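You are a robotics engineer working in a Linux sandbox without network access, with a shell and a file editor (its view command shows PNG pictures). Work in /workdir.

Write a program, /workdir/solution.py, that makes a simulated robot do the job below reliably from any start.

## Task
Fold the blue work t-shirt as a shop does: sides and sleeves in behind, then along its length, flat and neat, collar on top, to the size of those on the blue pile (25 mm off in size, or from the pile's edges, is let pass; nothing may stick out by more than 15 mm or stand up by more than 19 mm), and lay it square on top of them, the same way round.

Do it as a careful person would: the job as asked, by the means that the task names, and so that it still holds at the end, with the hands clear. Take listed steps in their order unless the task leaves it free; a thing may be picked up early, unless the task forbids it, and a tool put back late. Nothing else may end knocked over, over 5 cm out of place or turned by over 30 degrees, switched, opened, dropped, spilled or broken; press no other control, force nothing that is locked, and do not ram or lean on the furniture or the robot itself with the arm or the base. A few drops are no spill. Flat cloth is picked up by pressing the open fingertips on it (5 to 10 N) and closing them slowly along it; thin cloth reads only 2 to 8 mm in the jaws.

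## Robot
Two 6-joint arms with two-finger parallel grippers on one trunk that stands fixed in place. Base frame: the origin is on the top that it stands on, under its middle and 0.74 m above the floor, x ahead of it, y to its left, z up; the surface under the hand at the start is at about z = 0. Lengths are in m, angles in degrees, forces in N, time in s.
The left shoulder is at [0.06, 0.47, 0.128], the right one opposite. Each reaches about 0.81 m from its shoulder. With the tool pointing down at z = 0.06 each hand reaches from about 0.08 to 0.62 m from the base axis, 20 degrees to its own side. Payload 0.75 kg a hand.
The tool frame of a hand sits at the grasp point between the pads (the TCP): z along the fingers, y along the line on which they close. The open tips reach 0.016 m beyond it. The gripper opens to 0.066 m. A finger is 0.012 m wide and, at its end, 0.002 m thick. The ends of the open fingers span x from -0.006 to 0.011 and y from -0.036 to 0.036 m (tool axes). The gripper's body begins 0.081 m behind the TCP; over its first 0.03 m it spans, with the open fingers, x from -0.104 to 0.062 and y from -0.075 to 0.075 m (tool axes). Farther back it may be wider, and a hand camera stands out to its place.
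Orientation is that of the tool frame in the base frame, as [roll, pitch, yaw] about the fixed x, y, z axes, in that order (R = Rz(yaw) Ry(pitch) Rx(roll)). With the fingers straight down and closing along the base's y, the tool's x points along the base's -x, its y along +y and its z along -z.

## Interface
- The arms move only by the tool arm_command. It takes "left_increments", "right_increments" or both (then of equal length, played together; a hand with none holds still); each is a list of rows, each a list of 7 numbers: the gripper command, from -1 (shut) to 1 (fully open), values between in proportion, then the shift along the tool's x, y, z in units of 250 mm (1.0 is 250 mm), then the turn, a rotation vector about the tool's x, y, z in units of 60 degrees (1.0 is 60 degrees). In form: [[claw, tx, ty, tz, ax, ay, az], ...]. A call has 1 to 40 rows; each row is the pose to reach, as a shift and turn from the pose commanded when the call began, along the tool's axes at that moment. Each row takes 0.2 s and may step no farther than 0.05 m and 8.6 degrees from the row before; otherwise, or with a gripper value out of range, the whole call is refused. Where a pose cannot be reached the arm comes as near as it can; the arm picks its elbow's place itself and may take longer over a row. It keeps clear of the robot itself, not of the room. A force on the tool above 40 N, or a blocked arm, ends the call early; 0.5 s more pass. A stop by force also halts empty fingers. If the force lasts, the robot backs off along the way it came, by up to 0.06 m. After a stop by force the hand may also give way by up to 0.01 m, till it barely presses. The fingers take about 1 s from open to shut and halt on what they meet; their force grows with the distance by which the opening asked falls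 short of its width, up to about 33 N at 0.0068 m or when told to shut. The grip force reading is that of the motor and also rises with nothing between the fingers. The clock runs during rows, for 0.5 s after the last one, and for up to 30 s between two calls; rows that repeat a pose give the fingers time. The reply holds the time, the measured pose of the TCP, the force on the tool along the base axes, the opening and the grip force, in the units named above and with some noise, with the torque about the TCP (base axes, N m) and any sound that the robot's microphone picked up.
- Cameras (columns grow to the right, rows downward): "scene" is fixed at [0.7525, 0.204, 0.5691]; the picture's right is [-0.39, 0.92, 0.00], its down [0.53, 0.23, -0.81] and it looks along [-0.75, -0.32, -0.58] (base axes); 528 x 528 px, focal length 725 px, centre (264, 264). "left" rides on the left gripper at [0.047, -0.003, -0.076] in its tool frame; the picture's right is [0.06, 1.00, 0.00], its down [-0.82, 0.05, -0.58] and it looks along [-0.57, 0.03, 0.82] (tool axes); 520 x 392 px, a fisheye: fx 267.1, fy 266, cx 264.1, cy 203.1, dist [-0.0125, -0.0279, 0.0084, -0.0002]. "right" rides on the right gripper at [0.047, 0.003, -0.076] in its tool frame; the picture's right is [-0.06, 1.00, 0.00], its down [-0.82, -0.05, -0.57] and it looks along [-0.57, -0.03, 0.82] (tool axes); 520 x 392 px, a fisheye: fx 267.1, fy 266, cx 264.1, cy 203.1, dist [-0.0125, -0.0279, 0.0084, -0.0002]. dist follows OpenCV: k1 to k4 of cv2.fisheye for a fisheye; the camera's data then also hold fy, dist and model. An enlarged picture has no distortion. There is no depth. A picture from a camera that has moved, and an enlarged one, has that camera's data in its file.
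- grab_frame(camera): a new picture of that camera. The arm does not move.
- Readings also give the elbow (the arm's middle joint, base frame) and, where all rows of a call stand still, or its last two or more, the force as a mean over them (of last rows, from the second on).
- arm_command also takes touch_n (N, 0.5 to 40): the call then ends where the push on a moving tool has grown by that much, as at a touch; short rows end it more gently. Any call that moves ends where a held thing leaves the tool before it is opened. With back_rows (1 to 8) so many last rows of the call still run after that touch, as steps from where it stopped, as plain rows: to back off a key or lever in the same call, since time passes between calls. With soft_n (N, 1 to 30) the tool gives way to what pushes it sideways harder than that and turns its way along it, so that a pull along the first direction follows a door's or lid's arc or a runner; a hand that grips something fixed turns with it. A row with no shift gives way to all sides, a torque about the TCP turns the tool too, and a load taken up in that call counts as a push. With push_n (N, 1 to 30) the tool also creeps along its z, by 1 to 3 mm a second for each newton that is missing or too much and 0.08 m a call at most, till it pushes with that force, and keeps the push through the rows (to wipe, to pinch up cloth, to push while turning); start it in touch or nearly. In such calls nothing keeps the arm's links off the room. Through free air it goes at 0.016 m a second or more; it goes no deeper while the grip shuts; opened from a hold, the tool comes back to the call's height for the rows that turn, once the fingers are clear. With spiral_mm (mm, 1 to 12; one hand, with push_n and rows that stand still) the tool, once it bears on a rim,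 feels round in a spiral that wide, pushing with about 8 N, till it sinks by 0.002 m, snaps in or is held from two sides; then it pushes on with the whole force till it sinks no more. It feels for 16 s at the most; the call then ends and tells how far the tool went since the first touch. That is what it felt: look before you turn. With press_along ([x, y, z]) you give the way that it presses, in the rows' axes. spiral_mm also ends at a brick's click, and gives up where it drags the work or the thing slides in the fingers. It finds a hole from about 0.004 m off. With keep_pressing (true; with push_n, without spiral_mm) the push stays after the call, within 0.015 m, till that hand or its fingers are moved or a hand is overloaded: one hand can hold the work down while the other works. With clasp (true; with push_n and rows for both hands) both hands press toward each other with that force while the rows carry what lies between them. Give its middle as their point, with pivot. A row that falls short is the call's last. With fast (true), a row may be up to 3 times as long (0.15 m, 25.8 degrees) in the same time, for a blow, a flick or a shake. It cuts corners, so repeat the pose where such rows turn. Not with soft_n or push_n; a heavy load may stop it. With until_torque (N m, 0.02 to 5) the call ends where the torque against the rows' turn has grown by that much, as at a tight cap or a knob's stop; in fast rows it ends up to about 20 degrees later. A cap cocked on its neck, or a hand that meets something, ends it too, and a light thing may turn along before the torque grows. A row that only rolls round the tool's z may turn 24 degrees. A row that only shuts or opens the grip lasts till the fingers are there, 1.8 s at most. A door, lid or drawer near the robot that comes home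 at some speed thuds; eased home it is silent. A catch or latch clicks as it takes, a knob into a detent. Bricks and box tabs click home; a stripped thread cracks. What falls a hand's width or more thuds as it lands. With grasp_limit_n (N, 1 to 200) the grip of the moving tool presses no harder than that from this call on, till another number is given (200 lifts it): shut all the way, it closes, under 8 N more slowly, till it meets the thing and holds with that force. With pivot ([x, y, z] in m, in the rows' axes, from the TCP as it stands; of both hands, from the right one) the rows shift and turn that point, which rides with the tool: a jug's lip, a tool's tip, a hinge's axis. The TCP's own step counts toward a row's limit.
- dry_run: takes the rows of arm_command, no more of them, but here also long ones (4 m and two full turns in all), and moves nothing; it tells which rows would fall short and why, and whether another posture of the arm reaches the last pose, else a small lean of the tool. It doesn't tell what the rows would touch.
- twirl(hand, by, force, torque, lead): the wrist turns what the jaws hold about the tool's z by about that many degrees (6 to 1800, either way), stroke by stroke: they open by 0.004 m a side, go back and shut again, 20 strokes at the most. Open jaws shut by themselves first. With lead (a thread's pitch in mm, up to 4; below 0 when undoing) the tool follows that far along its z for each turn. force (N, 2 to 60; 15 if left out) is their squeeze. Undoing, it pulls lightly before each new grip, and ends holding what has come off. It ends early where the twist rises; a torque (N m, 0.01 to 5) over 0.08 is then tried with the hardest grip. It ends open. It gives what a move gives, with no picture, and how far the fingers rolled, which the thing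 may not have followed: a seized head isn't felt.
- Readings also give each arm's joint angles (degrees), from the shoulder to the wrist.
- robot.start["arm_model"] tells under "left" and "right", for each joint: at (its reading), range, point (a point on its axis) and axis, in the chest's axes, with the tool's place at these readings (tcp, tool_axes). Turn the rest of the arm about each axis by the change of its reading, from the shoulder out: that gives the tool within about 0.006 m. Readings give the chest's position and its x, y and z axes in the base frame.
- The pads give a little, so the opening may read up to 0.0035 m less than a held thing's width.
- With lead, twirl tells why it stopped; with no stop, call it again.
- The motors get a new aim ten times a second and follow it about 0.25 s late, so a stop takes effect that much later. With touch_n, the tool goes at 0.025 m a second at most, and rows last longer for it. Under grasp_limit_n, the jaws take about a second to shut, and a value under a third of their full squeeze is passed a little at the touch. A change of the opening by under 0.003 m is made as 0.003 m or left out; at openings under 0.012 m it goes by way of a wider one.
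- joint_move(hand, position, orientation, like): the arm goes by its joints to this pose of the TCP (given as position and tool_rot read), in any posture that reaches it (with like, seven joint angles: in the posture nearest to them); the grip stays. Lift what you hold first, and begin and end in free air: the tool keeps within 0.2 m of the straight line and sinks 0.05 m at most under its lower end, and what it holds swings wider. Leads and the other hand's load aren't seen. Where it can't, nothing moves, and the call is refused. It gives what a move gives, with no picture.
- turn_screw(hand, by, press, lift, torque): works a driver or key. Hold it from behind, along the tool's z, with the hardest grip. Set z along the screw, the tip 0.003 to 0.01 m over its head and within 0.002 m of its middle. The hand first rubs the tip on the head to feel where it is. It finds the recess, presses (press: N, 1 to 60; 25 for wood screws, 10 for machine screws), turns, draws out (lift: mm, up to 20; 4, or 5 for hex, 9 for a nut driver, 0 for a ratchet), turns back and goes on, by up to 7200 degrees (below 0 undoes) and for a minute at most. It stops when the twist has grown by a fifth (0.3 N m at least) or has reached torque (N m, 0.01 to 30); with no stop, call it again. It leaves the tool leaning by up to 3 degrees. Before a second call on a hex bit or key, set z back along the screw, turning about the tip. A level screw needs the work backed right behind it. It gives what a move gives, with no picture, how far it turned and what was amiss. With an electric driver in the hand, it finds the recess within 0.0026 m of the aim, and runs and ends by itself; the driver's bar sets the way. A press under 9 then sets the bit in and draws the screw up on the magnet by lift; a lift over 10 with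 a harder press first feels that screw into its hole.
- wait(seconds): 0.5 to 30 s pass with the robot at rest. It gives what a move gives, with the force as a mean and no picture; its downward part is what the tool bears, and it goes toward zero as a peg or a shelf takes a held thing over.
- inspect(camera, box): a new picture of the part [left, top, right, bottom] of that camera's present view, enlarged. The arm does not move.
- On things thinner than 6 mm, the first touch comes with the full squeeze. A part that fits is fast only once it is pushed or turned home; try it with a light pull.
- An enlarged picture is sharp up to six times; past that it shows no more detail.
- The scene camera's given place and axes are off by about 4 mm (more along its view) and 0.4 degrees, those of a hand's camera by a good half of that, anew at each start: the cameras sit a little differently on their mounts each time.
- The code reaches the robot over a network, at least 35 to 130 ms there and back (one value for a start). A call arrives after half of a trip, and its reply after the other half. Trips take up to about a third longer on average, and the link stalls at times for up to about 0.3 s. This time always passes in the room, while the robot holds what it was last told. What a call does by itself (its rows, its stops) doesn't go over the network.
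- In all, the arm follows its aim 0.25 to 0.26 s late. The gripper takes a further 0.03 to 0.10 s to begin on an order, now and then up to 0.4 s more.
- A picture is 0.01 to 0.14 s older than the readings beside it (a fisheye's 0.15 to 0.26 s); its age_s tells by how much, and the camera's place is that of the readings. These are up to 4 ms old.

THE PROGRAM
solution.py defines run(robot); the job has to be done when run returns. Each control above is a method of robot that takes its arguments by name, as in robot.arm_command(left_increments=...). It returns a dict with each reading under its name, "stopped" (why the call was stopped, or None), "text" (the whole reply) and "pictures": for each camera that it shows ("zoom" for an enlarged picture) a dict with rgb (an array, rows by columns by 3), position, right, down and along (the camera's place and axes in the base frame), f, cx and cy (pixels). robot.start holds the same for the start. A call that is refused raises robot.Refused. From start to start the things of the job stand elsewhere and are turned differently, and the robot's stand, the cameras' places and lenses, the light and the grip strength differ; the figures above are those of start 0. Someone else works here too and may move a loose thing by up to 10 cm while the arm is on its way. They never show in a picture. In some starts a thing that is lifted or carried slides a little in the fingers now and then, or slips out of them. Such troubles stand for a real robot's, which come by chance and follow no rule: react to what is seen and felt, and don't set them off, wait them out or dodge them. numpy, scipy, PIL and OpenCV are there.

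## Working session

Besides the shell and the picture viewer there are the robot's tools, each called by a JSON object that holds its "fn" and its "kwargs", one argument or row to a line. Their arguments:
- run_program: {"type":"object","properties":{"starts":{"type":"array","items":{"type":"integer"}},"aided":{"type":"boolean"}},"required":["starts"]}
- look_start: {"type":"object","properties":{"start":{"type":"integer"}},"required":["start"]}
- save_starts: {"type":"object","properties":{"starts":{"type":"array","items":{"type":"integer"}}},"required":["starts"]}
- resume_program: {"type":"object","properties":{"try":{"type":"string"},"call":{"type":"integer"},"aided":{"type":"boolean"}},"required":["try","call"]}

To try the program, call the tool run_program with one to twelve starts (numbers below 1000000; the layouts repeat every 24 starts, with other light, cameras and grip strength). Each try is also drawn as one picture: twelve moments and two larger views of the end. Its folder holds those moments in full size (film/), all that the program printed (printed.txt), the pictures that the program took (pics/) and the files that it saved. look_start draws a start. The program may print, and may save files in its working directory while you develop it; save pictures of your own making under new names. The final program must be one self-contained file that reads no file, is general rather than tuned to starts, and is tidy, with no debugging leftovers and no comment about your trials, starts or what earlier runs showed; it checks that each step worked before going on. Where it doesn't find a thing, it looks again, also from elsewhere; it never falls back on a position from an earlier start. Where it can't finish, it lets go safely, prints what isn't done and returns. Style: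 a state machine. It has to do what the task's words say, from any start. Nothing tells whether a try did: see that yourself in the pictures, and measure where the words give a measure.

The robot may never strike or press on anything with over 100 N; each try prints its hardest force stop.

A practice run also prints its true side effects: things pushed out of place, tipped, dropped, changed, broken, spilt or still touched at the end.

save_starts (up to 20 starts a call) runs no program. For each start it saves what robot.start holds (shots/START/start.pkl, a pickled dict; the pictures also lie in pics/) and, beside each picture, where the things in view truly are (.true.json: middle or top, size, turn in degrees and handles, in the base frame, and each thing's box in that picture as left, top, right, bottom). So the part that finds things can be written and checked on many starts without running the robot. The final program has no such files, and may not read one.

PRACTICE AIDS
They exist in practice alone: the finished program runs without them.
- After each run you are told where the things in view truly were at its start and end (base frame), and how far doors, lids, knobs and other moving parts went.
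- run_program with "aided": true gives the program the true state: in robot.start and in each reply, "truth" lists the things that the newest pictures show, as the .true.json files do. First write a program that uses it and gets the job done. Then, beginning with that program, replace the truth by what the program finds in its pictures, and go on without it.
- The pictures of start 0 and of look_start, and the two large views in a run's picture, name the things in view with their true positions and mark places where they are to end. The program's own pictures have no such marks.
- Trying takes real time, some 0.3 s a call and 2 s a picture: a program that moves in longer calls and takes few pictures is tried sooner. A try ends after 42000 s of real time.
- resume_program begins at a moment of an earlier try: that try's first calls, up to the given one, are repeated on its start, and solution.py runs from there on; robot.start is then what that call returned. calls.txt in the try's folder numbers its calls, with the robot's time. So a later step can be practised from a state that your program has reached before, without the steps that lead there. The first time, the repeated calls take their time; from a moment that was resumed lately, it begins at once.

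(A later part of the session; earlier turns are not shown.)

View /workdir/viz/s.png

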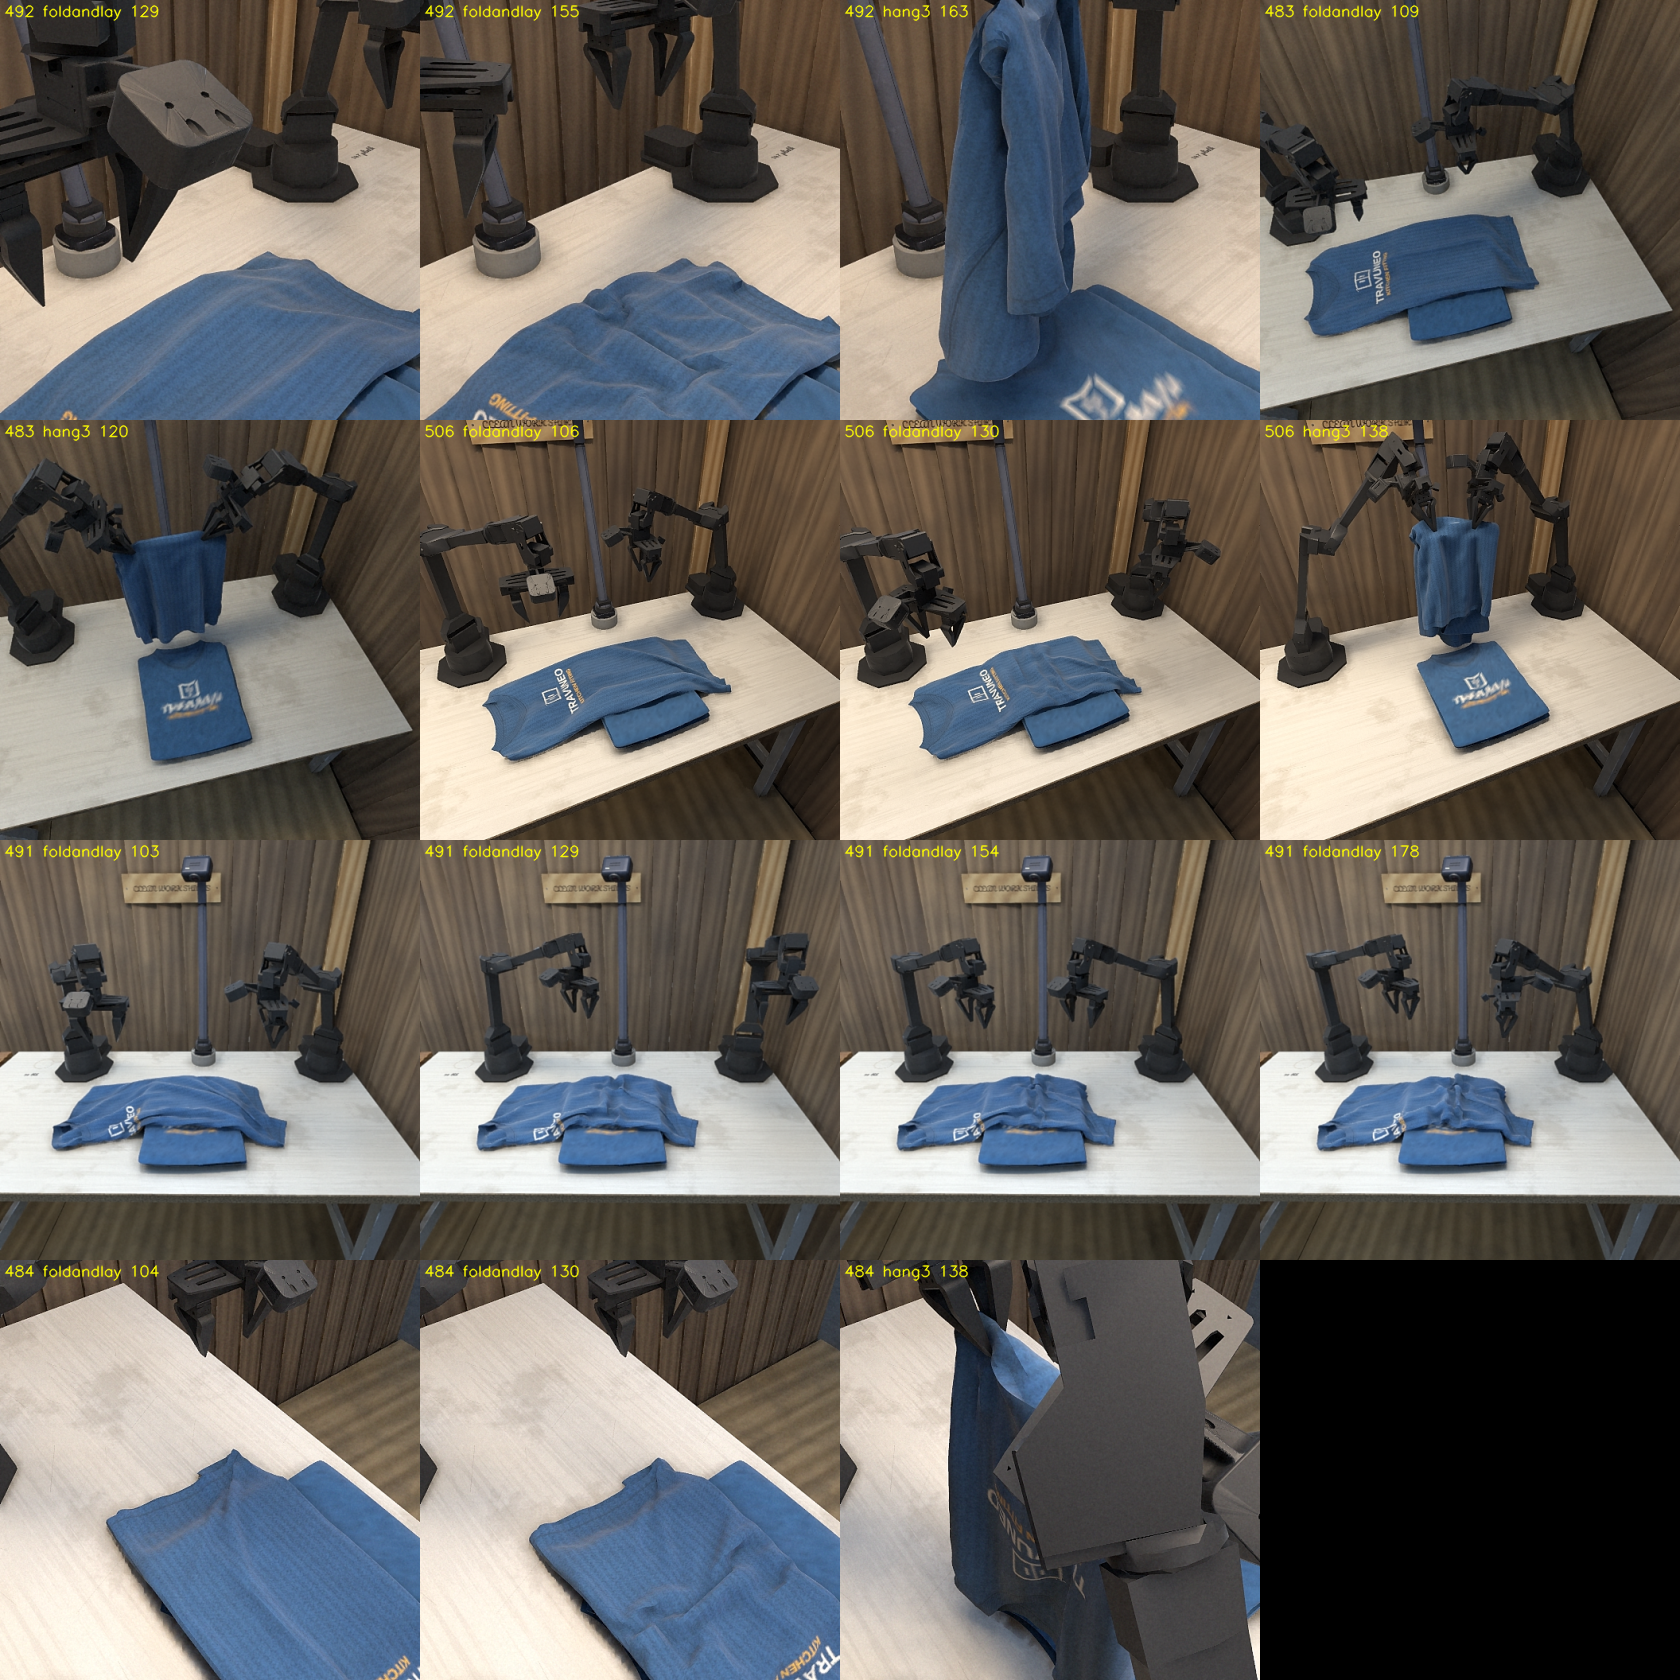

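```bash
cd /workdir && wc -l dev/*.py && cat dev/job.py
```

```text
    90 dev/ba.py
     8 dev/build.py
    46 dev/cam.py
   347 dev/core.py
    27 dev/data.py
    26 dev/devtail.py
     5 dev/ed.py
    63 dev/exp015.py
    22 dev/exp021.py
    34 dev/fake.py
    42 dev/fake2.py
   265 dev/find.py
    37 dev/fit.py
    15 dev/fit2.py
     9 dev/fz.py
    25 dev/height.py
   369 dev/job.py
    47 dev/kin.py
    13 dev/lay.py
   104 dev/lib.py
   108 dev/lib2.py
     7 dev/mkworld.py
    11 dev/mo.py
   234 dev/motion.py
     5 dev/msheet.py
    11 dev/osheet.py
    18 dev/overview.py
    33 dev/rec.py
    25 dev/res.py
     9 dev/sc.py
    23 dev/sheet.py
    10 dev/show3.py
    12 dev/t1.py
    18 dev/t2.py
    18 dev/t3.py
    14 dev/tips.py
     2 dev/variants.py
    10 dev/views.py
    32 dev/x171.py
  2194 total
from motion import *


# ----------------------------------------------------------------- looking

def area(x_range, y_range):
    return Grid(x_range, y_range, 0.025).xy.reshape(-1, 2)


def around(points, margin):
    return area(*zip(np.min(points, 0) - margin, np.max(points, 0) + margin))


class Scout:
    """Looks at parts of the table with the hand cameras."""

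    SURVEY = ((0.27, 0.38, 0.33, 20, 0), (0.38, 0.22, 0.27, 75, 0), (0.24, 0.20, 0.32, -15, 0),
              (0.26, 0.22, 0.18, -50, 24), (0.42, 0.18, 0.20, -125, 0), (0.32, 0.23, 0.40, -100, 0),
              (0.44, 0.40, 0.26, -85, 0), (0.48, 0.40, 0.17, -150, 0), (0.32, 0.40, 0.40, -55, 0),
              (0.46, 0.40, 0.24, 100, 0))

    def __init__(self, hands):
        self.hands = hands
        self.y_range = -0.45, 0.45

    def survey(self, higher):
        """Views of the whole table from many postures of both arms."""
        views = []
        for x, y, z, yaw, lean in self.SURVEY:
            self.hands.move({hand: arm.reaching((x, -arm.sign * y, z + higher), -arm.sign * yaw, least=lean)
                             for hand, arm in self.hands.arm.items()}, rest=1, openings=dict.fromkeys(HANDS, OPEN))
            views += [self.hands.look(hand) for hand in HANDS]
        return views

    def scan(self, points, height):
        """Views that show the points from nearly above, taken with the free hands side by side."""
        stands = [(hand, at(xy, height), yaw) for hand in self.hands.free() for arm in [self.hands.arm[hand]]
                  for xy in Grid((0.22, 0.53), (-0.6, 0.61), 0.06).xy.reshape(-1, 2) for yaw in (-90, -45, 0, 45, 90)
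                  if self.y_range[0] < xy[1] < self.y_range[1] and xy[1] * arm.sign < 0.1 and arm.radius(xy) > 0.25
                  and arm.room(at(xy, height + 0.016), tool(yaw)) > 11]
        shown = np.array([self._shows(tip, yaw, points) for _, tip, yaw in stands])
        views, unseen = [], shown.any(0)
        while True:
            stop = {hand: (self.hands.tip(hand), None) for hand in HANDS if self.hands.holds(hand)}
            seconds = np.array([2 + max(norm(tip - self.hands.tip(hand)) / 0.24,
                                        abs(yaw - heading(-self.hands.pose(hand)[1][:, 0])) / 42)
                                for hand, tip, yaw in stands])
            looking = {}
            while len(stop) < len(HANDS):
                gain = (shown & unseen).sum(1) * [self._fits(hand, tip, stop) for hand, tip, _ in stands]
                best = int((gain / seconds).argmax())
                if gain[best] <= 0.03 * len(points):
                    break
                hand, tip, yaw = stands[best]
                stop[hand] = looking[hand] = tip, tool(yaw)
                unseen &= ~shown[best]
            if not looking:
                return views
            aside = {hand: self.hands.parked(hand) for hand in HANDS
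                     if hand not in stop and not self._fits(hand, self.hands.tip(hand), stop)}
            self.hands.move({**looking, **aside}, rest=1, openings=dict.fromkeys(looking, OPEN))
            views += [self.hands.look(hand) for hand in looking]

    def _fits(self, hand, tip, others):
        return hand not in others and all(self.hands.arm[hand].sign * (place[1] - tip[1]) > 0.29
                                          for place, _ in others.values())

    @staticmethod
    def _shows(tip, yaw, points):
        """The points that lie in the band beneath the camera or in the gap between the fingers."""
        ahead, aside = ((points - tip[:2] + 0.047 * direction(yaw)) @ rot_z(yaw)[:2, :2]).T / (tip[2] + 0.08)
        return (ahead > -0.07) & ((ahead < 0.42) & (np.abs(aside) < 0.85) | (ahead < 0.8) & (np.abs(aside) < 0.22))

    def find(self, what, finder, points):
        """Runs a finder on views of the points; looks again from other heights and more widely."""
        for height, margin in ((0.29, 0), (0.33, 0.08), (0.22, 0.2)):
            found = finder(self.scan(around(points, margin) if margin else points, height))
            if found is not None:
                return found
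        raise Failed(f"{what} was not found")


# --------------------------------------------------------------------- job

class Job:
    """The state machine. Each state does one step, checks it and returns the next state."""

    WORK_X, WORK_Y = (0.345, 0.37), -0.025
    INSET, TWIST = 0.055, 0

    def __init__(self, robot):
        self.hands = Hands(robot)
        self.arm = self.hands.arm
        self.scout = Scout(self.hands)
        self.pile = self.home = None
        self.shoulder = self.corner = self.heap = self.flat = self.strip = None

    def run(self):
        state, visits = self.survey, {}
        try:
            while state is not None:
                visits[state] = visits.get(state, 0) + 1
                if visits[state] > 4:
                    raise Failed(f"the step '{state.__name__}' did not work")
                note(self, state.__name__)
                state = state()
        except Failed as failure:
            print("Not done:", failure)
            self.hands.let_go()
        self.hands.park(*HANDS)
        self.hands.move({LEFT: self.arm[LEFT].reaching((0.25, -0.02, 0.4))})

    # States

    def survey(self):
        views = []
        for higher in (0.0, 0.03):
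            views += self.scout.survey(higher)
            if Calibration(list(self.arm.values()), views).solve() >= 80:
                break
        self.home = self.pile = discover_pile(Chart(views, ON_PILE))
        if self.pile is None:
            return self.survey
        chart = Chart(views, ON_TABLE)
        table_end = right_end_of_table(chart)
        self.scout.y_range = table_end + 0.12, max(self.pile.centre[1] + 0.05, 0.45)
        if not self.read_heap(chart):
            self.scout.find("the shirt", lambda views: self.read_heap(Chart(views, ON_TABLE)),
                            area((0.15, 0.62), (table_end, self.pile.centre[1])))
        note(self, "pile", vars(self.pile), table_end)
        return self.slide_heap if self.arm[LEFT].radius(self.corner) > 0.73 else self.pick_up

    def slide_heap(self):
        """The right hand slides the heap's broad end to where the left one can reach its corner."""
        way = unit(self.arm[LEFT].shoulder[:2] - self.corner)
        shift = way * (self.arm[LEFT].radius(self.corner) - 0.68)
        start = self.corner + 0.05 * unit(way + self.heap.inward(self.corner))
        self.hands.make_way(RIGHT, [start, start + shift])
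        self.hands.slide(RIGHT, start, start + shift)
        self.find_ends(self.shoulder + shift / 4, self.corner + shift)
        return self.slide_heap if self.arm[LEFT].radius(self.corner) > 0.74 else self.pick_up

    def pick_up(self):
        """Takes the shirt by a shoulder and the hem corner below it, and rests that corner on the pile."""
        inward = self.heap.inward(self.shoulder)
        shoulder = self.shoulder + 0.012 * inward
        corner = self.corner + 0.019 * self.heap.inward(self.corner)
        if not self.hands.pinch({LEFT: (corner, self.arm[LEFT].reaching(at(corner, 0), spare=26)[1]),
                                 RIGHT: (shoulder, self.arm[RIGHT].reaching(at(shoulder, 0), heading(-inward))[1])},
                                opening=0.05):
            self.find_ends(self.shoulder, self.corner)
            return self.pick_up
        rest = self.resting_place(self.pile)
        self.hands.carry(self.both(at(corner - [0.03, 0], 0.15), at(shoulder - [0.03, 0], 0.15)),
                         {LEFT: self.arm[LEFT].reaching(at(rest - [0, 0.14], 0.27)), **self.escort(self.pile)},
                         {LEFT: self.arm[LEFT].reaching(at(rest - [0, 0.06], PILE_HEIGHT + 0.06))},
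                         {LEFT: self.arm[LEFT].reaching(at(rest, PILE_HEIGHT + 0.012))})
        self.hands.grip({LEFT: 0.04})
        self.hands.move({LEFT: self.arm[LEFT].reaching(at(rest + [0, 0.03], 0.14))})
        note(self, "rested")
        return self.fetch_pile

    def fetch_pile(self):
        """Pushes the pile, with the hem corner on it, to where both hands can reach over it."""
        for _ in range(6):
            self.find_pile()
            ahead = self.pile.centre[1] - self.WORK_Y
            if ahead < 0.015 and abs(self.pile.heading) < 6 or ahead < -0.02:
                return self.spread
            goal = np.clip(self.pile.centre[0], *self.WORK_X), min(self.WORK_Y, self.pile.centre[1] - 0.025)
            self.push_pile(self.pile.moved(goal, 0), 0.022, self.escort)
            if not self.hands.holds(RIGHT):
                raise Failed("the shoulder was lost from the hand")
        raise Failed("the pile could not be pushed within reach")

    def spread(self):
        """Hangs the shirt from the shoulder and the hem corner, and lays it face up across the pile."""
        for inside in (0.012, 0.035, 0.06):
            corner = self.resting_place(self.pile) - [0, inside]
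            if self.hands.pinch({LEFT: (corner, self.arm[LEFT].reaching(at(corner, PILE_HEIGHT), spare=26)[1])},
                                floor=PILE_HEIGHT, opening=0.05):
                break
        else:
            raise Failed("the hem corner could not be taken again")
        hem_y = self.pile.centre[1] + 0.28
        top_y = hem_y - SHOULDER_TO_CORNER + inside - 0.012
        self.hands.carry(self.both((0.36, corner[1] + 0.05, 0.25), (0.4, top_y - 0.03, 0.45)),
                         self.both((0.45, hem_y, 0.555), (0.47, top_y, 0.555)), rest=2)
        note(self, "up")
        self.hands.carry(self.both((0.55, hem_y, 0.49), (0.55, top_y, 0.49)),
                         self.both((0.43, hem_y, 0.335), (0.45, top_y, 0.335)),
                         self.both((0.22, hem_y, 0.09), (0.25, top_y, 0.08)), step=0.04)
        self.hands.grip(dict.fromkeys(HANDS, 0.046))
        self.hands.move(self.both((0.23, hem_y + 0.02, 0.18), (0.27, top_y - 0.02, 0.18)))
        self.find_flat(area((0.34, 0.62), (top_y - 0.13, hem_y + 0.07)))
        return self.fold_sides

    def fold_sides(self):
        """Hangs the shirt along the far side's fold, then lays it back and forth so the near side goes under."""
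        width = self.pile.width + 0.006
        shoulder, hem = self.flat.fold_line(width)
        down = unit(hem - shoulder)
        shoulder, hem, yaw = shoulder + 0.015 * down, hem - 0.015 * down, heading(down)
        note(self, "side", shoulder, hem)
        if not self.hands.pinch({LEFT: (hem, self.arm[LEFT].reaching(at(hem, 0), yaw - 180, yaw - 180, spare=26)[1]),
                                 RIGHT: (shoulder, tool(yaw))}, opening=0.045):
            self.find_flat(around([shoulder, hem], 0.14))
            return self.fold_sides
        span = SHOULDER_TO_HEM - 0.03
        hem_y, near = 0.235, 0.18

        def stop(x, z, slack=0.0):
            return {LEFT: self.arm[LEFT].reaching((x, hem_y - slack / 2, z), -90),
                    RIGHT: self.arm[RIGHT].reaching((x, hem_y - span + slack / 2, z), 90)}

        self.hands.carry(stop(0.44, 0.13, 0.03), stop(0.38, 0.35, 0.01), stop(0.37, 0.53), rest=2)
        note(self, "hang2")
        self.hands.carry(stop(0.37, 0.49), stop(near, width + 0.02), step=0.03, rest=2)
        note(self, "turn")
        self.hands.carry(stop(near + 0.15, 0.175), stop(near + 0.28, 0.045), stop(near + 0.29, 0.015, 0.025), step=0.03)
        self.hands.grip(dict.fromkeys(HANDS, 0.03))
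        self.hands.move(stop(near + 0.31, 0.14, 0.01))
        self.find_strip(area((0.15, 0.57), (hem_y - span - 0.08, hem_y + 0.04)))
        return self.fold_and_lay

    def fold_and_lay(self):
        """Hangs the strip along the fold across it, and lays it on the pile from the collar on."""
        half, across = self.strip.width / 2 - self.INSET, self.strip.heading + 90
        middle = self.strip.point(self.pile.length / 2 + 0.027, 0)
        note(self, "strip", vars(self.strip), vars(self.pile), middle)
        grips = {hand: (tip[:2], axes) for hand, (tip, axes) in self.pair(middle, half, across, PILE_HEIGHT).items()}
        self.hands.move(self.pair(middle, half + 0.03, across, 0.18))
        if not self.hands.pinch(grips, floor=PILE_HEIGHT + 0.004, opening=OPEN, force=13, least=0.0052):
            self.hands.park(*HANDS)
            self.find_strip(around(np.r_[self.strip.corners(), self.pile.corners()], 0.06))
            return self.fold_and_lay
        half = norm((self.hands.tip(LEFT) - self.hands.tip(RIGHT))[:2]) / 2 + 0.002
        twist = self.TWIST

        def over_pile(before_fold, z, turn=0, twist=twist):
            return self.pair(self.pile.point(self.pile.length / 2 - before_fold, 0), half,
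                             self.pile.heading + 90 + turn, PILE_HEIGHT + z, twist)

        self.hands.carry(self.pair(middle, half, across, 0.15),
                         self.pair(middle + [-0.015, 0], half, across - 5, 0.27, twist / 2),
                         over_pile(0.235, 0.32, 72), over_pile(0.26, 0.375, 58), over_pile(0.285, 0.39, 40),
                         over_pile(0.315, 0.39, 20), over_pile(0.34, 0.39), step=0.04, rest=2)
        note(self, "hang3")
        self.hands.carry(over_pile(0.357, 0.377), over_pile(0.352, 0.357), over_pile(0.19, 0.19),
                         over_pile(0.022, 0.02, twist=0), over_pile(0.017, 0.008, twist=0), step=0.03, rest=1)
        self.hands.grip(dict.fromkeys(HANDS, 0.02))
        self.hands.move(over_pile(-0.008, 0.05, twist=0), over_pile(0.0, 0.1, twist=0), step=0.03)
        note(self, "laid")
        return self.pat_down

    def pat_down(self):
        """Presses the fold and the side edges flat."""
        end, side = self.pile.length / 2 - 0.018, self.pile.width / 2 - 0.022
        spots = [(end, side, -side / 3), (end, side / 3, -side)]
        spots += [(end - back, side, -side) for back in (0.08, 0.17, 0.26)]
        self.hands.pat([{hand: (tip[:2], axes) for hand, (tip, axes) in self.pair(
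            self.pile.point(along, (left + right) / 2), (left - right) / 2, self.pile.heading + 90, 0.1).items()}
            for along, left, right in spots], PILE_HEIGHT + 0.014)
        self.hands.move(self.pair(self.pile.centre, 0.18, 90, 0.25))
        note(self, "patted")
        self.scout.scan(around(self.pile.corners(), 0.04), 0.29)
        return self.return_pile

    def return_pile(self):
        """Pushes the pile back to where it was."""
        goal = self.clear_of_foot(self.home.moved(self.home.centre, np.clip(self.home.heading, -6, 6)))
        for _ in range(7):
            self.push_pile(goal, 0.04)
            self.find_pile(ON_SHIRT)
            if norm(self.pile.centre - self.home.centre) < 0.033 and abs(self.pile.heading - self.home.heading) < 22:
                note(self, "end")
                return None
        raise Failed("the pile could not be pushed back to its place")

    # Poses of the hands

    def both(self, left, right):
        return {LEFT: self.arm[LEFT].reaching(left), RIGHT: self.arm[RIGHT].reaching(right)}

    def pair(self, middle, half, line, z, twist=0):
        """Both hands on a fold, leaning away from each other; for reach they roll about the fold and no other way."""
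        rolls = [Rotation.from_rotvec(at(direction(line), 0) * roll, degrees=True).as_matrix()
                 for roll in sorted(range(-60, 61, 2), key=abs)]
        return {hand: self.arm[hand].first_in_reach(at(middle - half * direction(inward), z),
                                                    [roll @ tool(line - 180, tilt + twist, inward) for roll in rolls], 8)
                for hand, inward, tilt in ((LEFT, line - 180, 28), (RIGHT, line, 12))}

    @staticmethod
    def resting_place(pile):
        return pile.point(-0.04, 0.01)

    def escort(self, pile):
        """Where the right hand holds the shoulder, with some slack, while the hem corner rests on the pile."""
        corner = self.resting_place(pile)
        y = np.clip(corner[1] - 0.48, -0.4, 0.09)
        rise = np.sqrt(max((SHOULDER_TO_CORNER - 0.07) ** 2 - (corner[1] - y) ** 2, 0.01))
        return {RIGHT: self.arm[RIGHT].reaching((0.35, y, PILE_HEIGHT + min(rise, 0.36)))}

    def clear_of_foot(self, box):
        """The box, moved ahead as far as it takes to stay off the left arm's foot."""
        def room(box):
            whole = box.length / 2 + 0.03, box.width / 2 + 0.01
            return norm(np.maximum(np.abs(box.own(self.arm[LEFT].shoulder[:2])) - whole, 0))

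        while room(box) < min(room(self.home) + 0.01, 0.11):
            box = box.moved(box.centre + [0.002, 0], box.heading)
        return box

    def push_pile(self, goal, *how):
        """One push toward a goal, on a way that keeps clear of the left arm's foot."""
        way = goal.centre - self.pile.centre
        way *= min(1, Push.LONGEST / norm(way))
        for part in (0.4, 0.6, 0.8, 1.0):
            passing = goal.moved(self.pile.centre + way * part, self.pile.heading * (1 - part) + goal.heading * part)
            way[0] += (self.clear_of_foot(passing).centre[0] - passing.centre[0]) / part
        note(self, "push", self.pile.centre, self.pile.heading, self.pile.centre + way, goal.heading)
        self.pile = self.hands.push(self.pile, goal.moved(self.pile.centre + way, goal.heading), *how)
        note(self, "plan", self.pile.centre, self.pile.heading)

    # Finding things again

    def read_heap(self, chart):
        self.heap = largest_cloth(chart, self.pile)
        ends = self.heap and ends_of_heap(self.heap)
        if ends:
            self.shoulder, self.corner = ends
        return ends

    def find_ends(self, shoulder, corner):
        def finder(views):
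            heap = largest_cloth(Chart(views, ON_TABLE), self.pile)
            ends = heap and [nearest_corner(heap, point, 0.06) for point in (shoulder, corner)]
            return (heap, *ends) if ends and all(end is not None for end in ends) else None

        points = around([shoulder, corner], 0.1)
        self.heap, self.shoulder, self.corner = self.scout.find("the shirt's shoulder or corner", finder, points)

    def find_flat(self, points):
        def finder(views):
            outline = largest_cloth(Chart(views, ON_TABLE))
            flat = outline and FlatShirt(outline)
            return flat if flat and flat.is_spread() else None

        self.flat = self.scout.find("a spread shirt", finder, points)

    def find_strip(self, points):
        def finder(views):
            strip = find_strip(Chart(views, ON_TABLE), self.pile)
            if strip is not None:
                whole = Box(strip.centre, strip.heading, 2 * NECK_TO_CORNER, strip.width)
                self.pile = track_box(Chart(views, ON_PILE), self.pile, whole) or self.pile
            return strip

        self.strip = self.scout.find("the shirt with its sides folded in", finder, points)

    def find_pile(self, height=ON_PILE):
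        ends = [self.pile.point(along, left) for along in np.linspace(0.4, 1.15, 5) * self.pile.length / 2
                for left in np.linspace(-1.15, 1.15, 7) * self.pile.width / 2]
        self.pile = self.scout.find("the pile", lambda views: track_box(Chart(views, height), self.pile),
                                    np.array(ends))


def run(robot):
    Job(robot).run()
```

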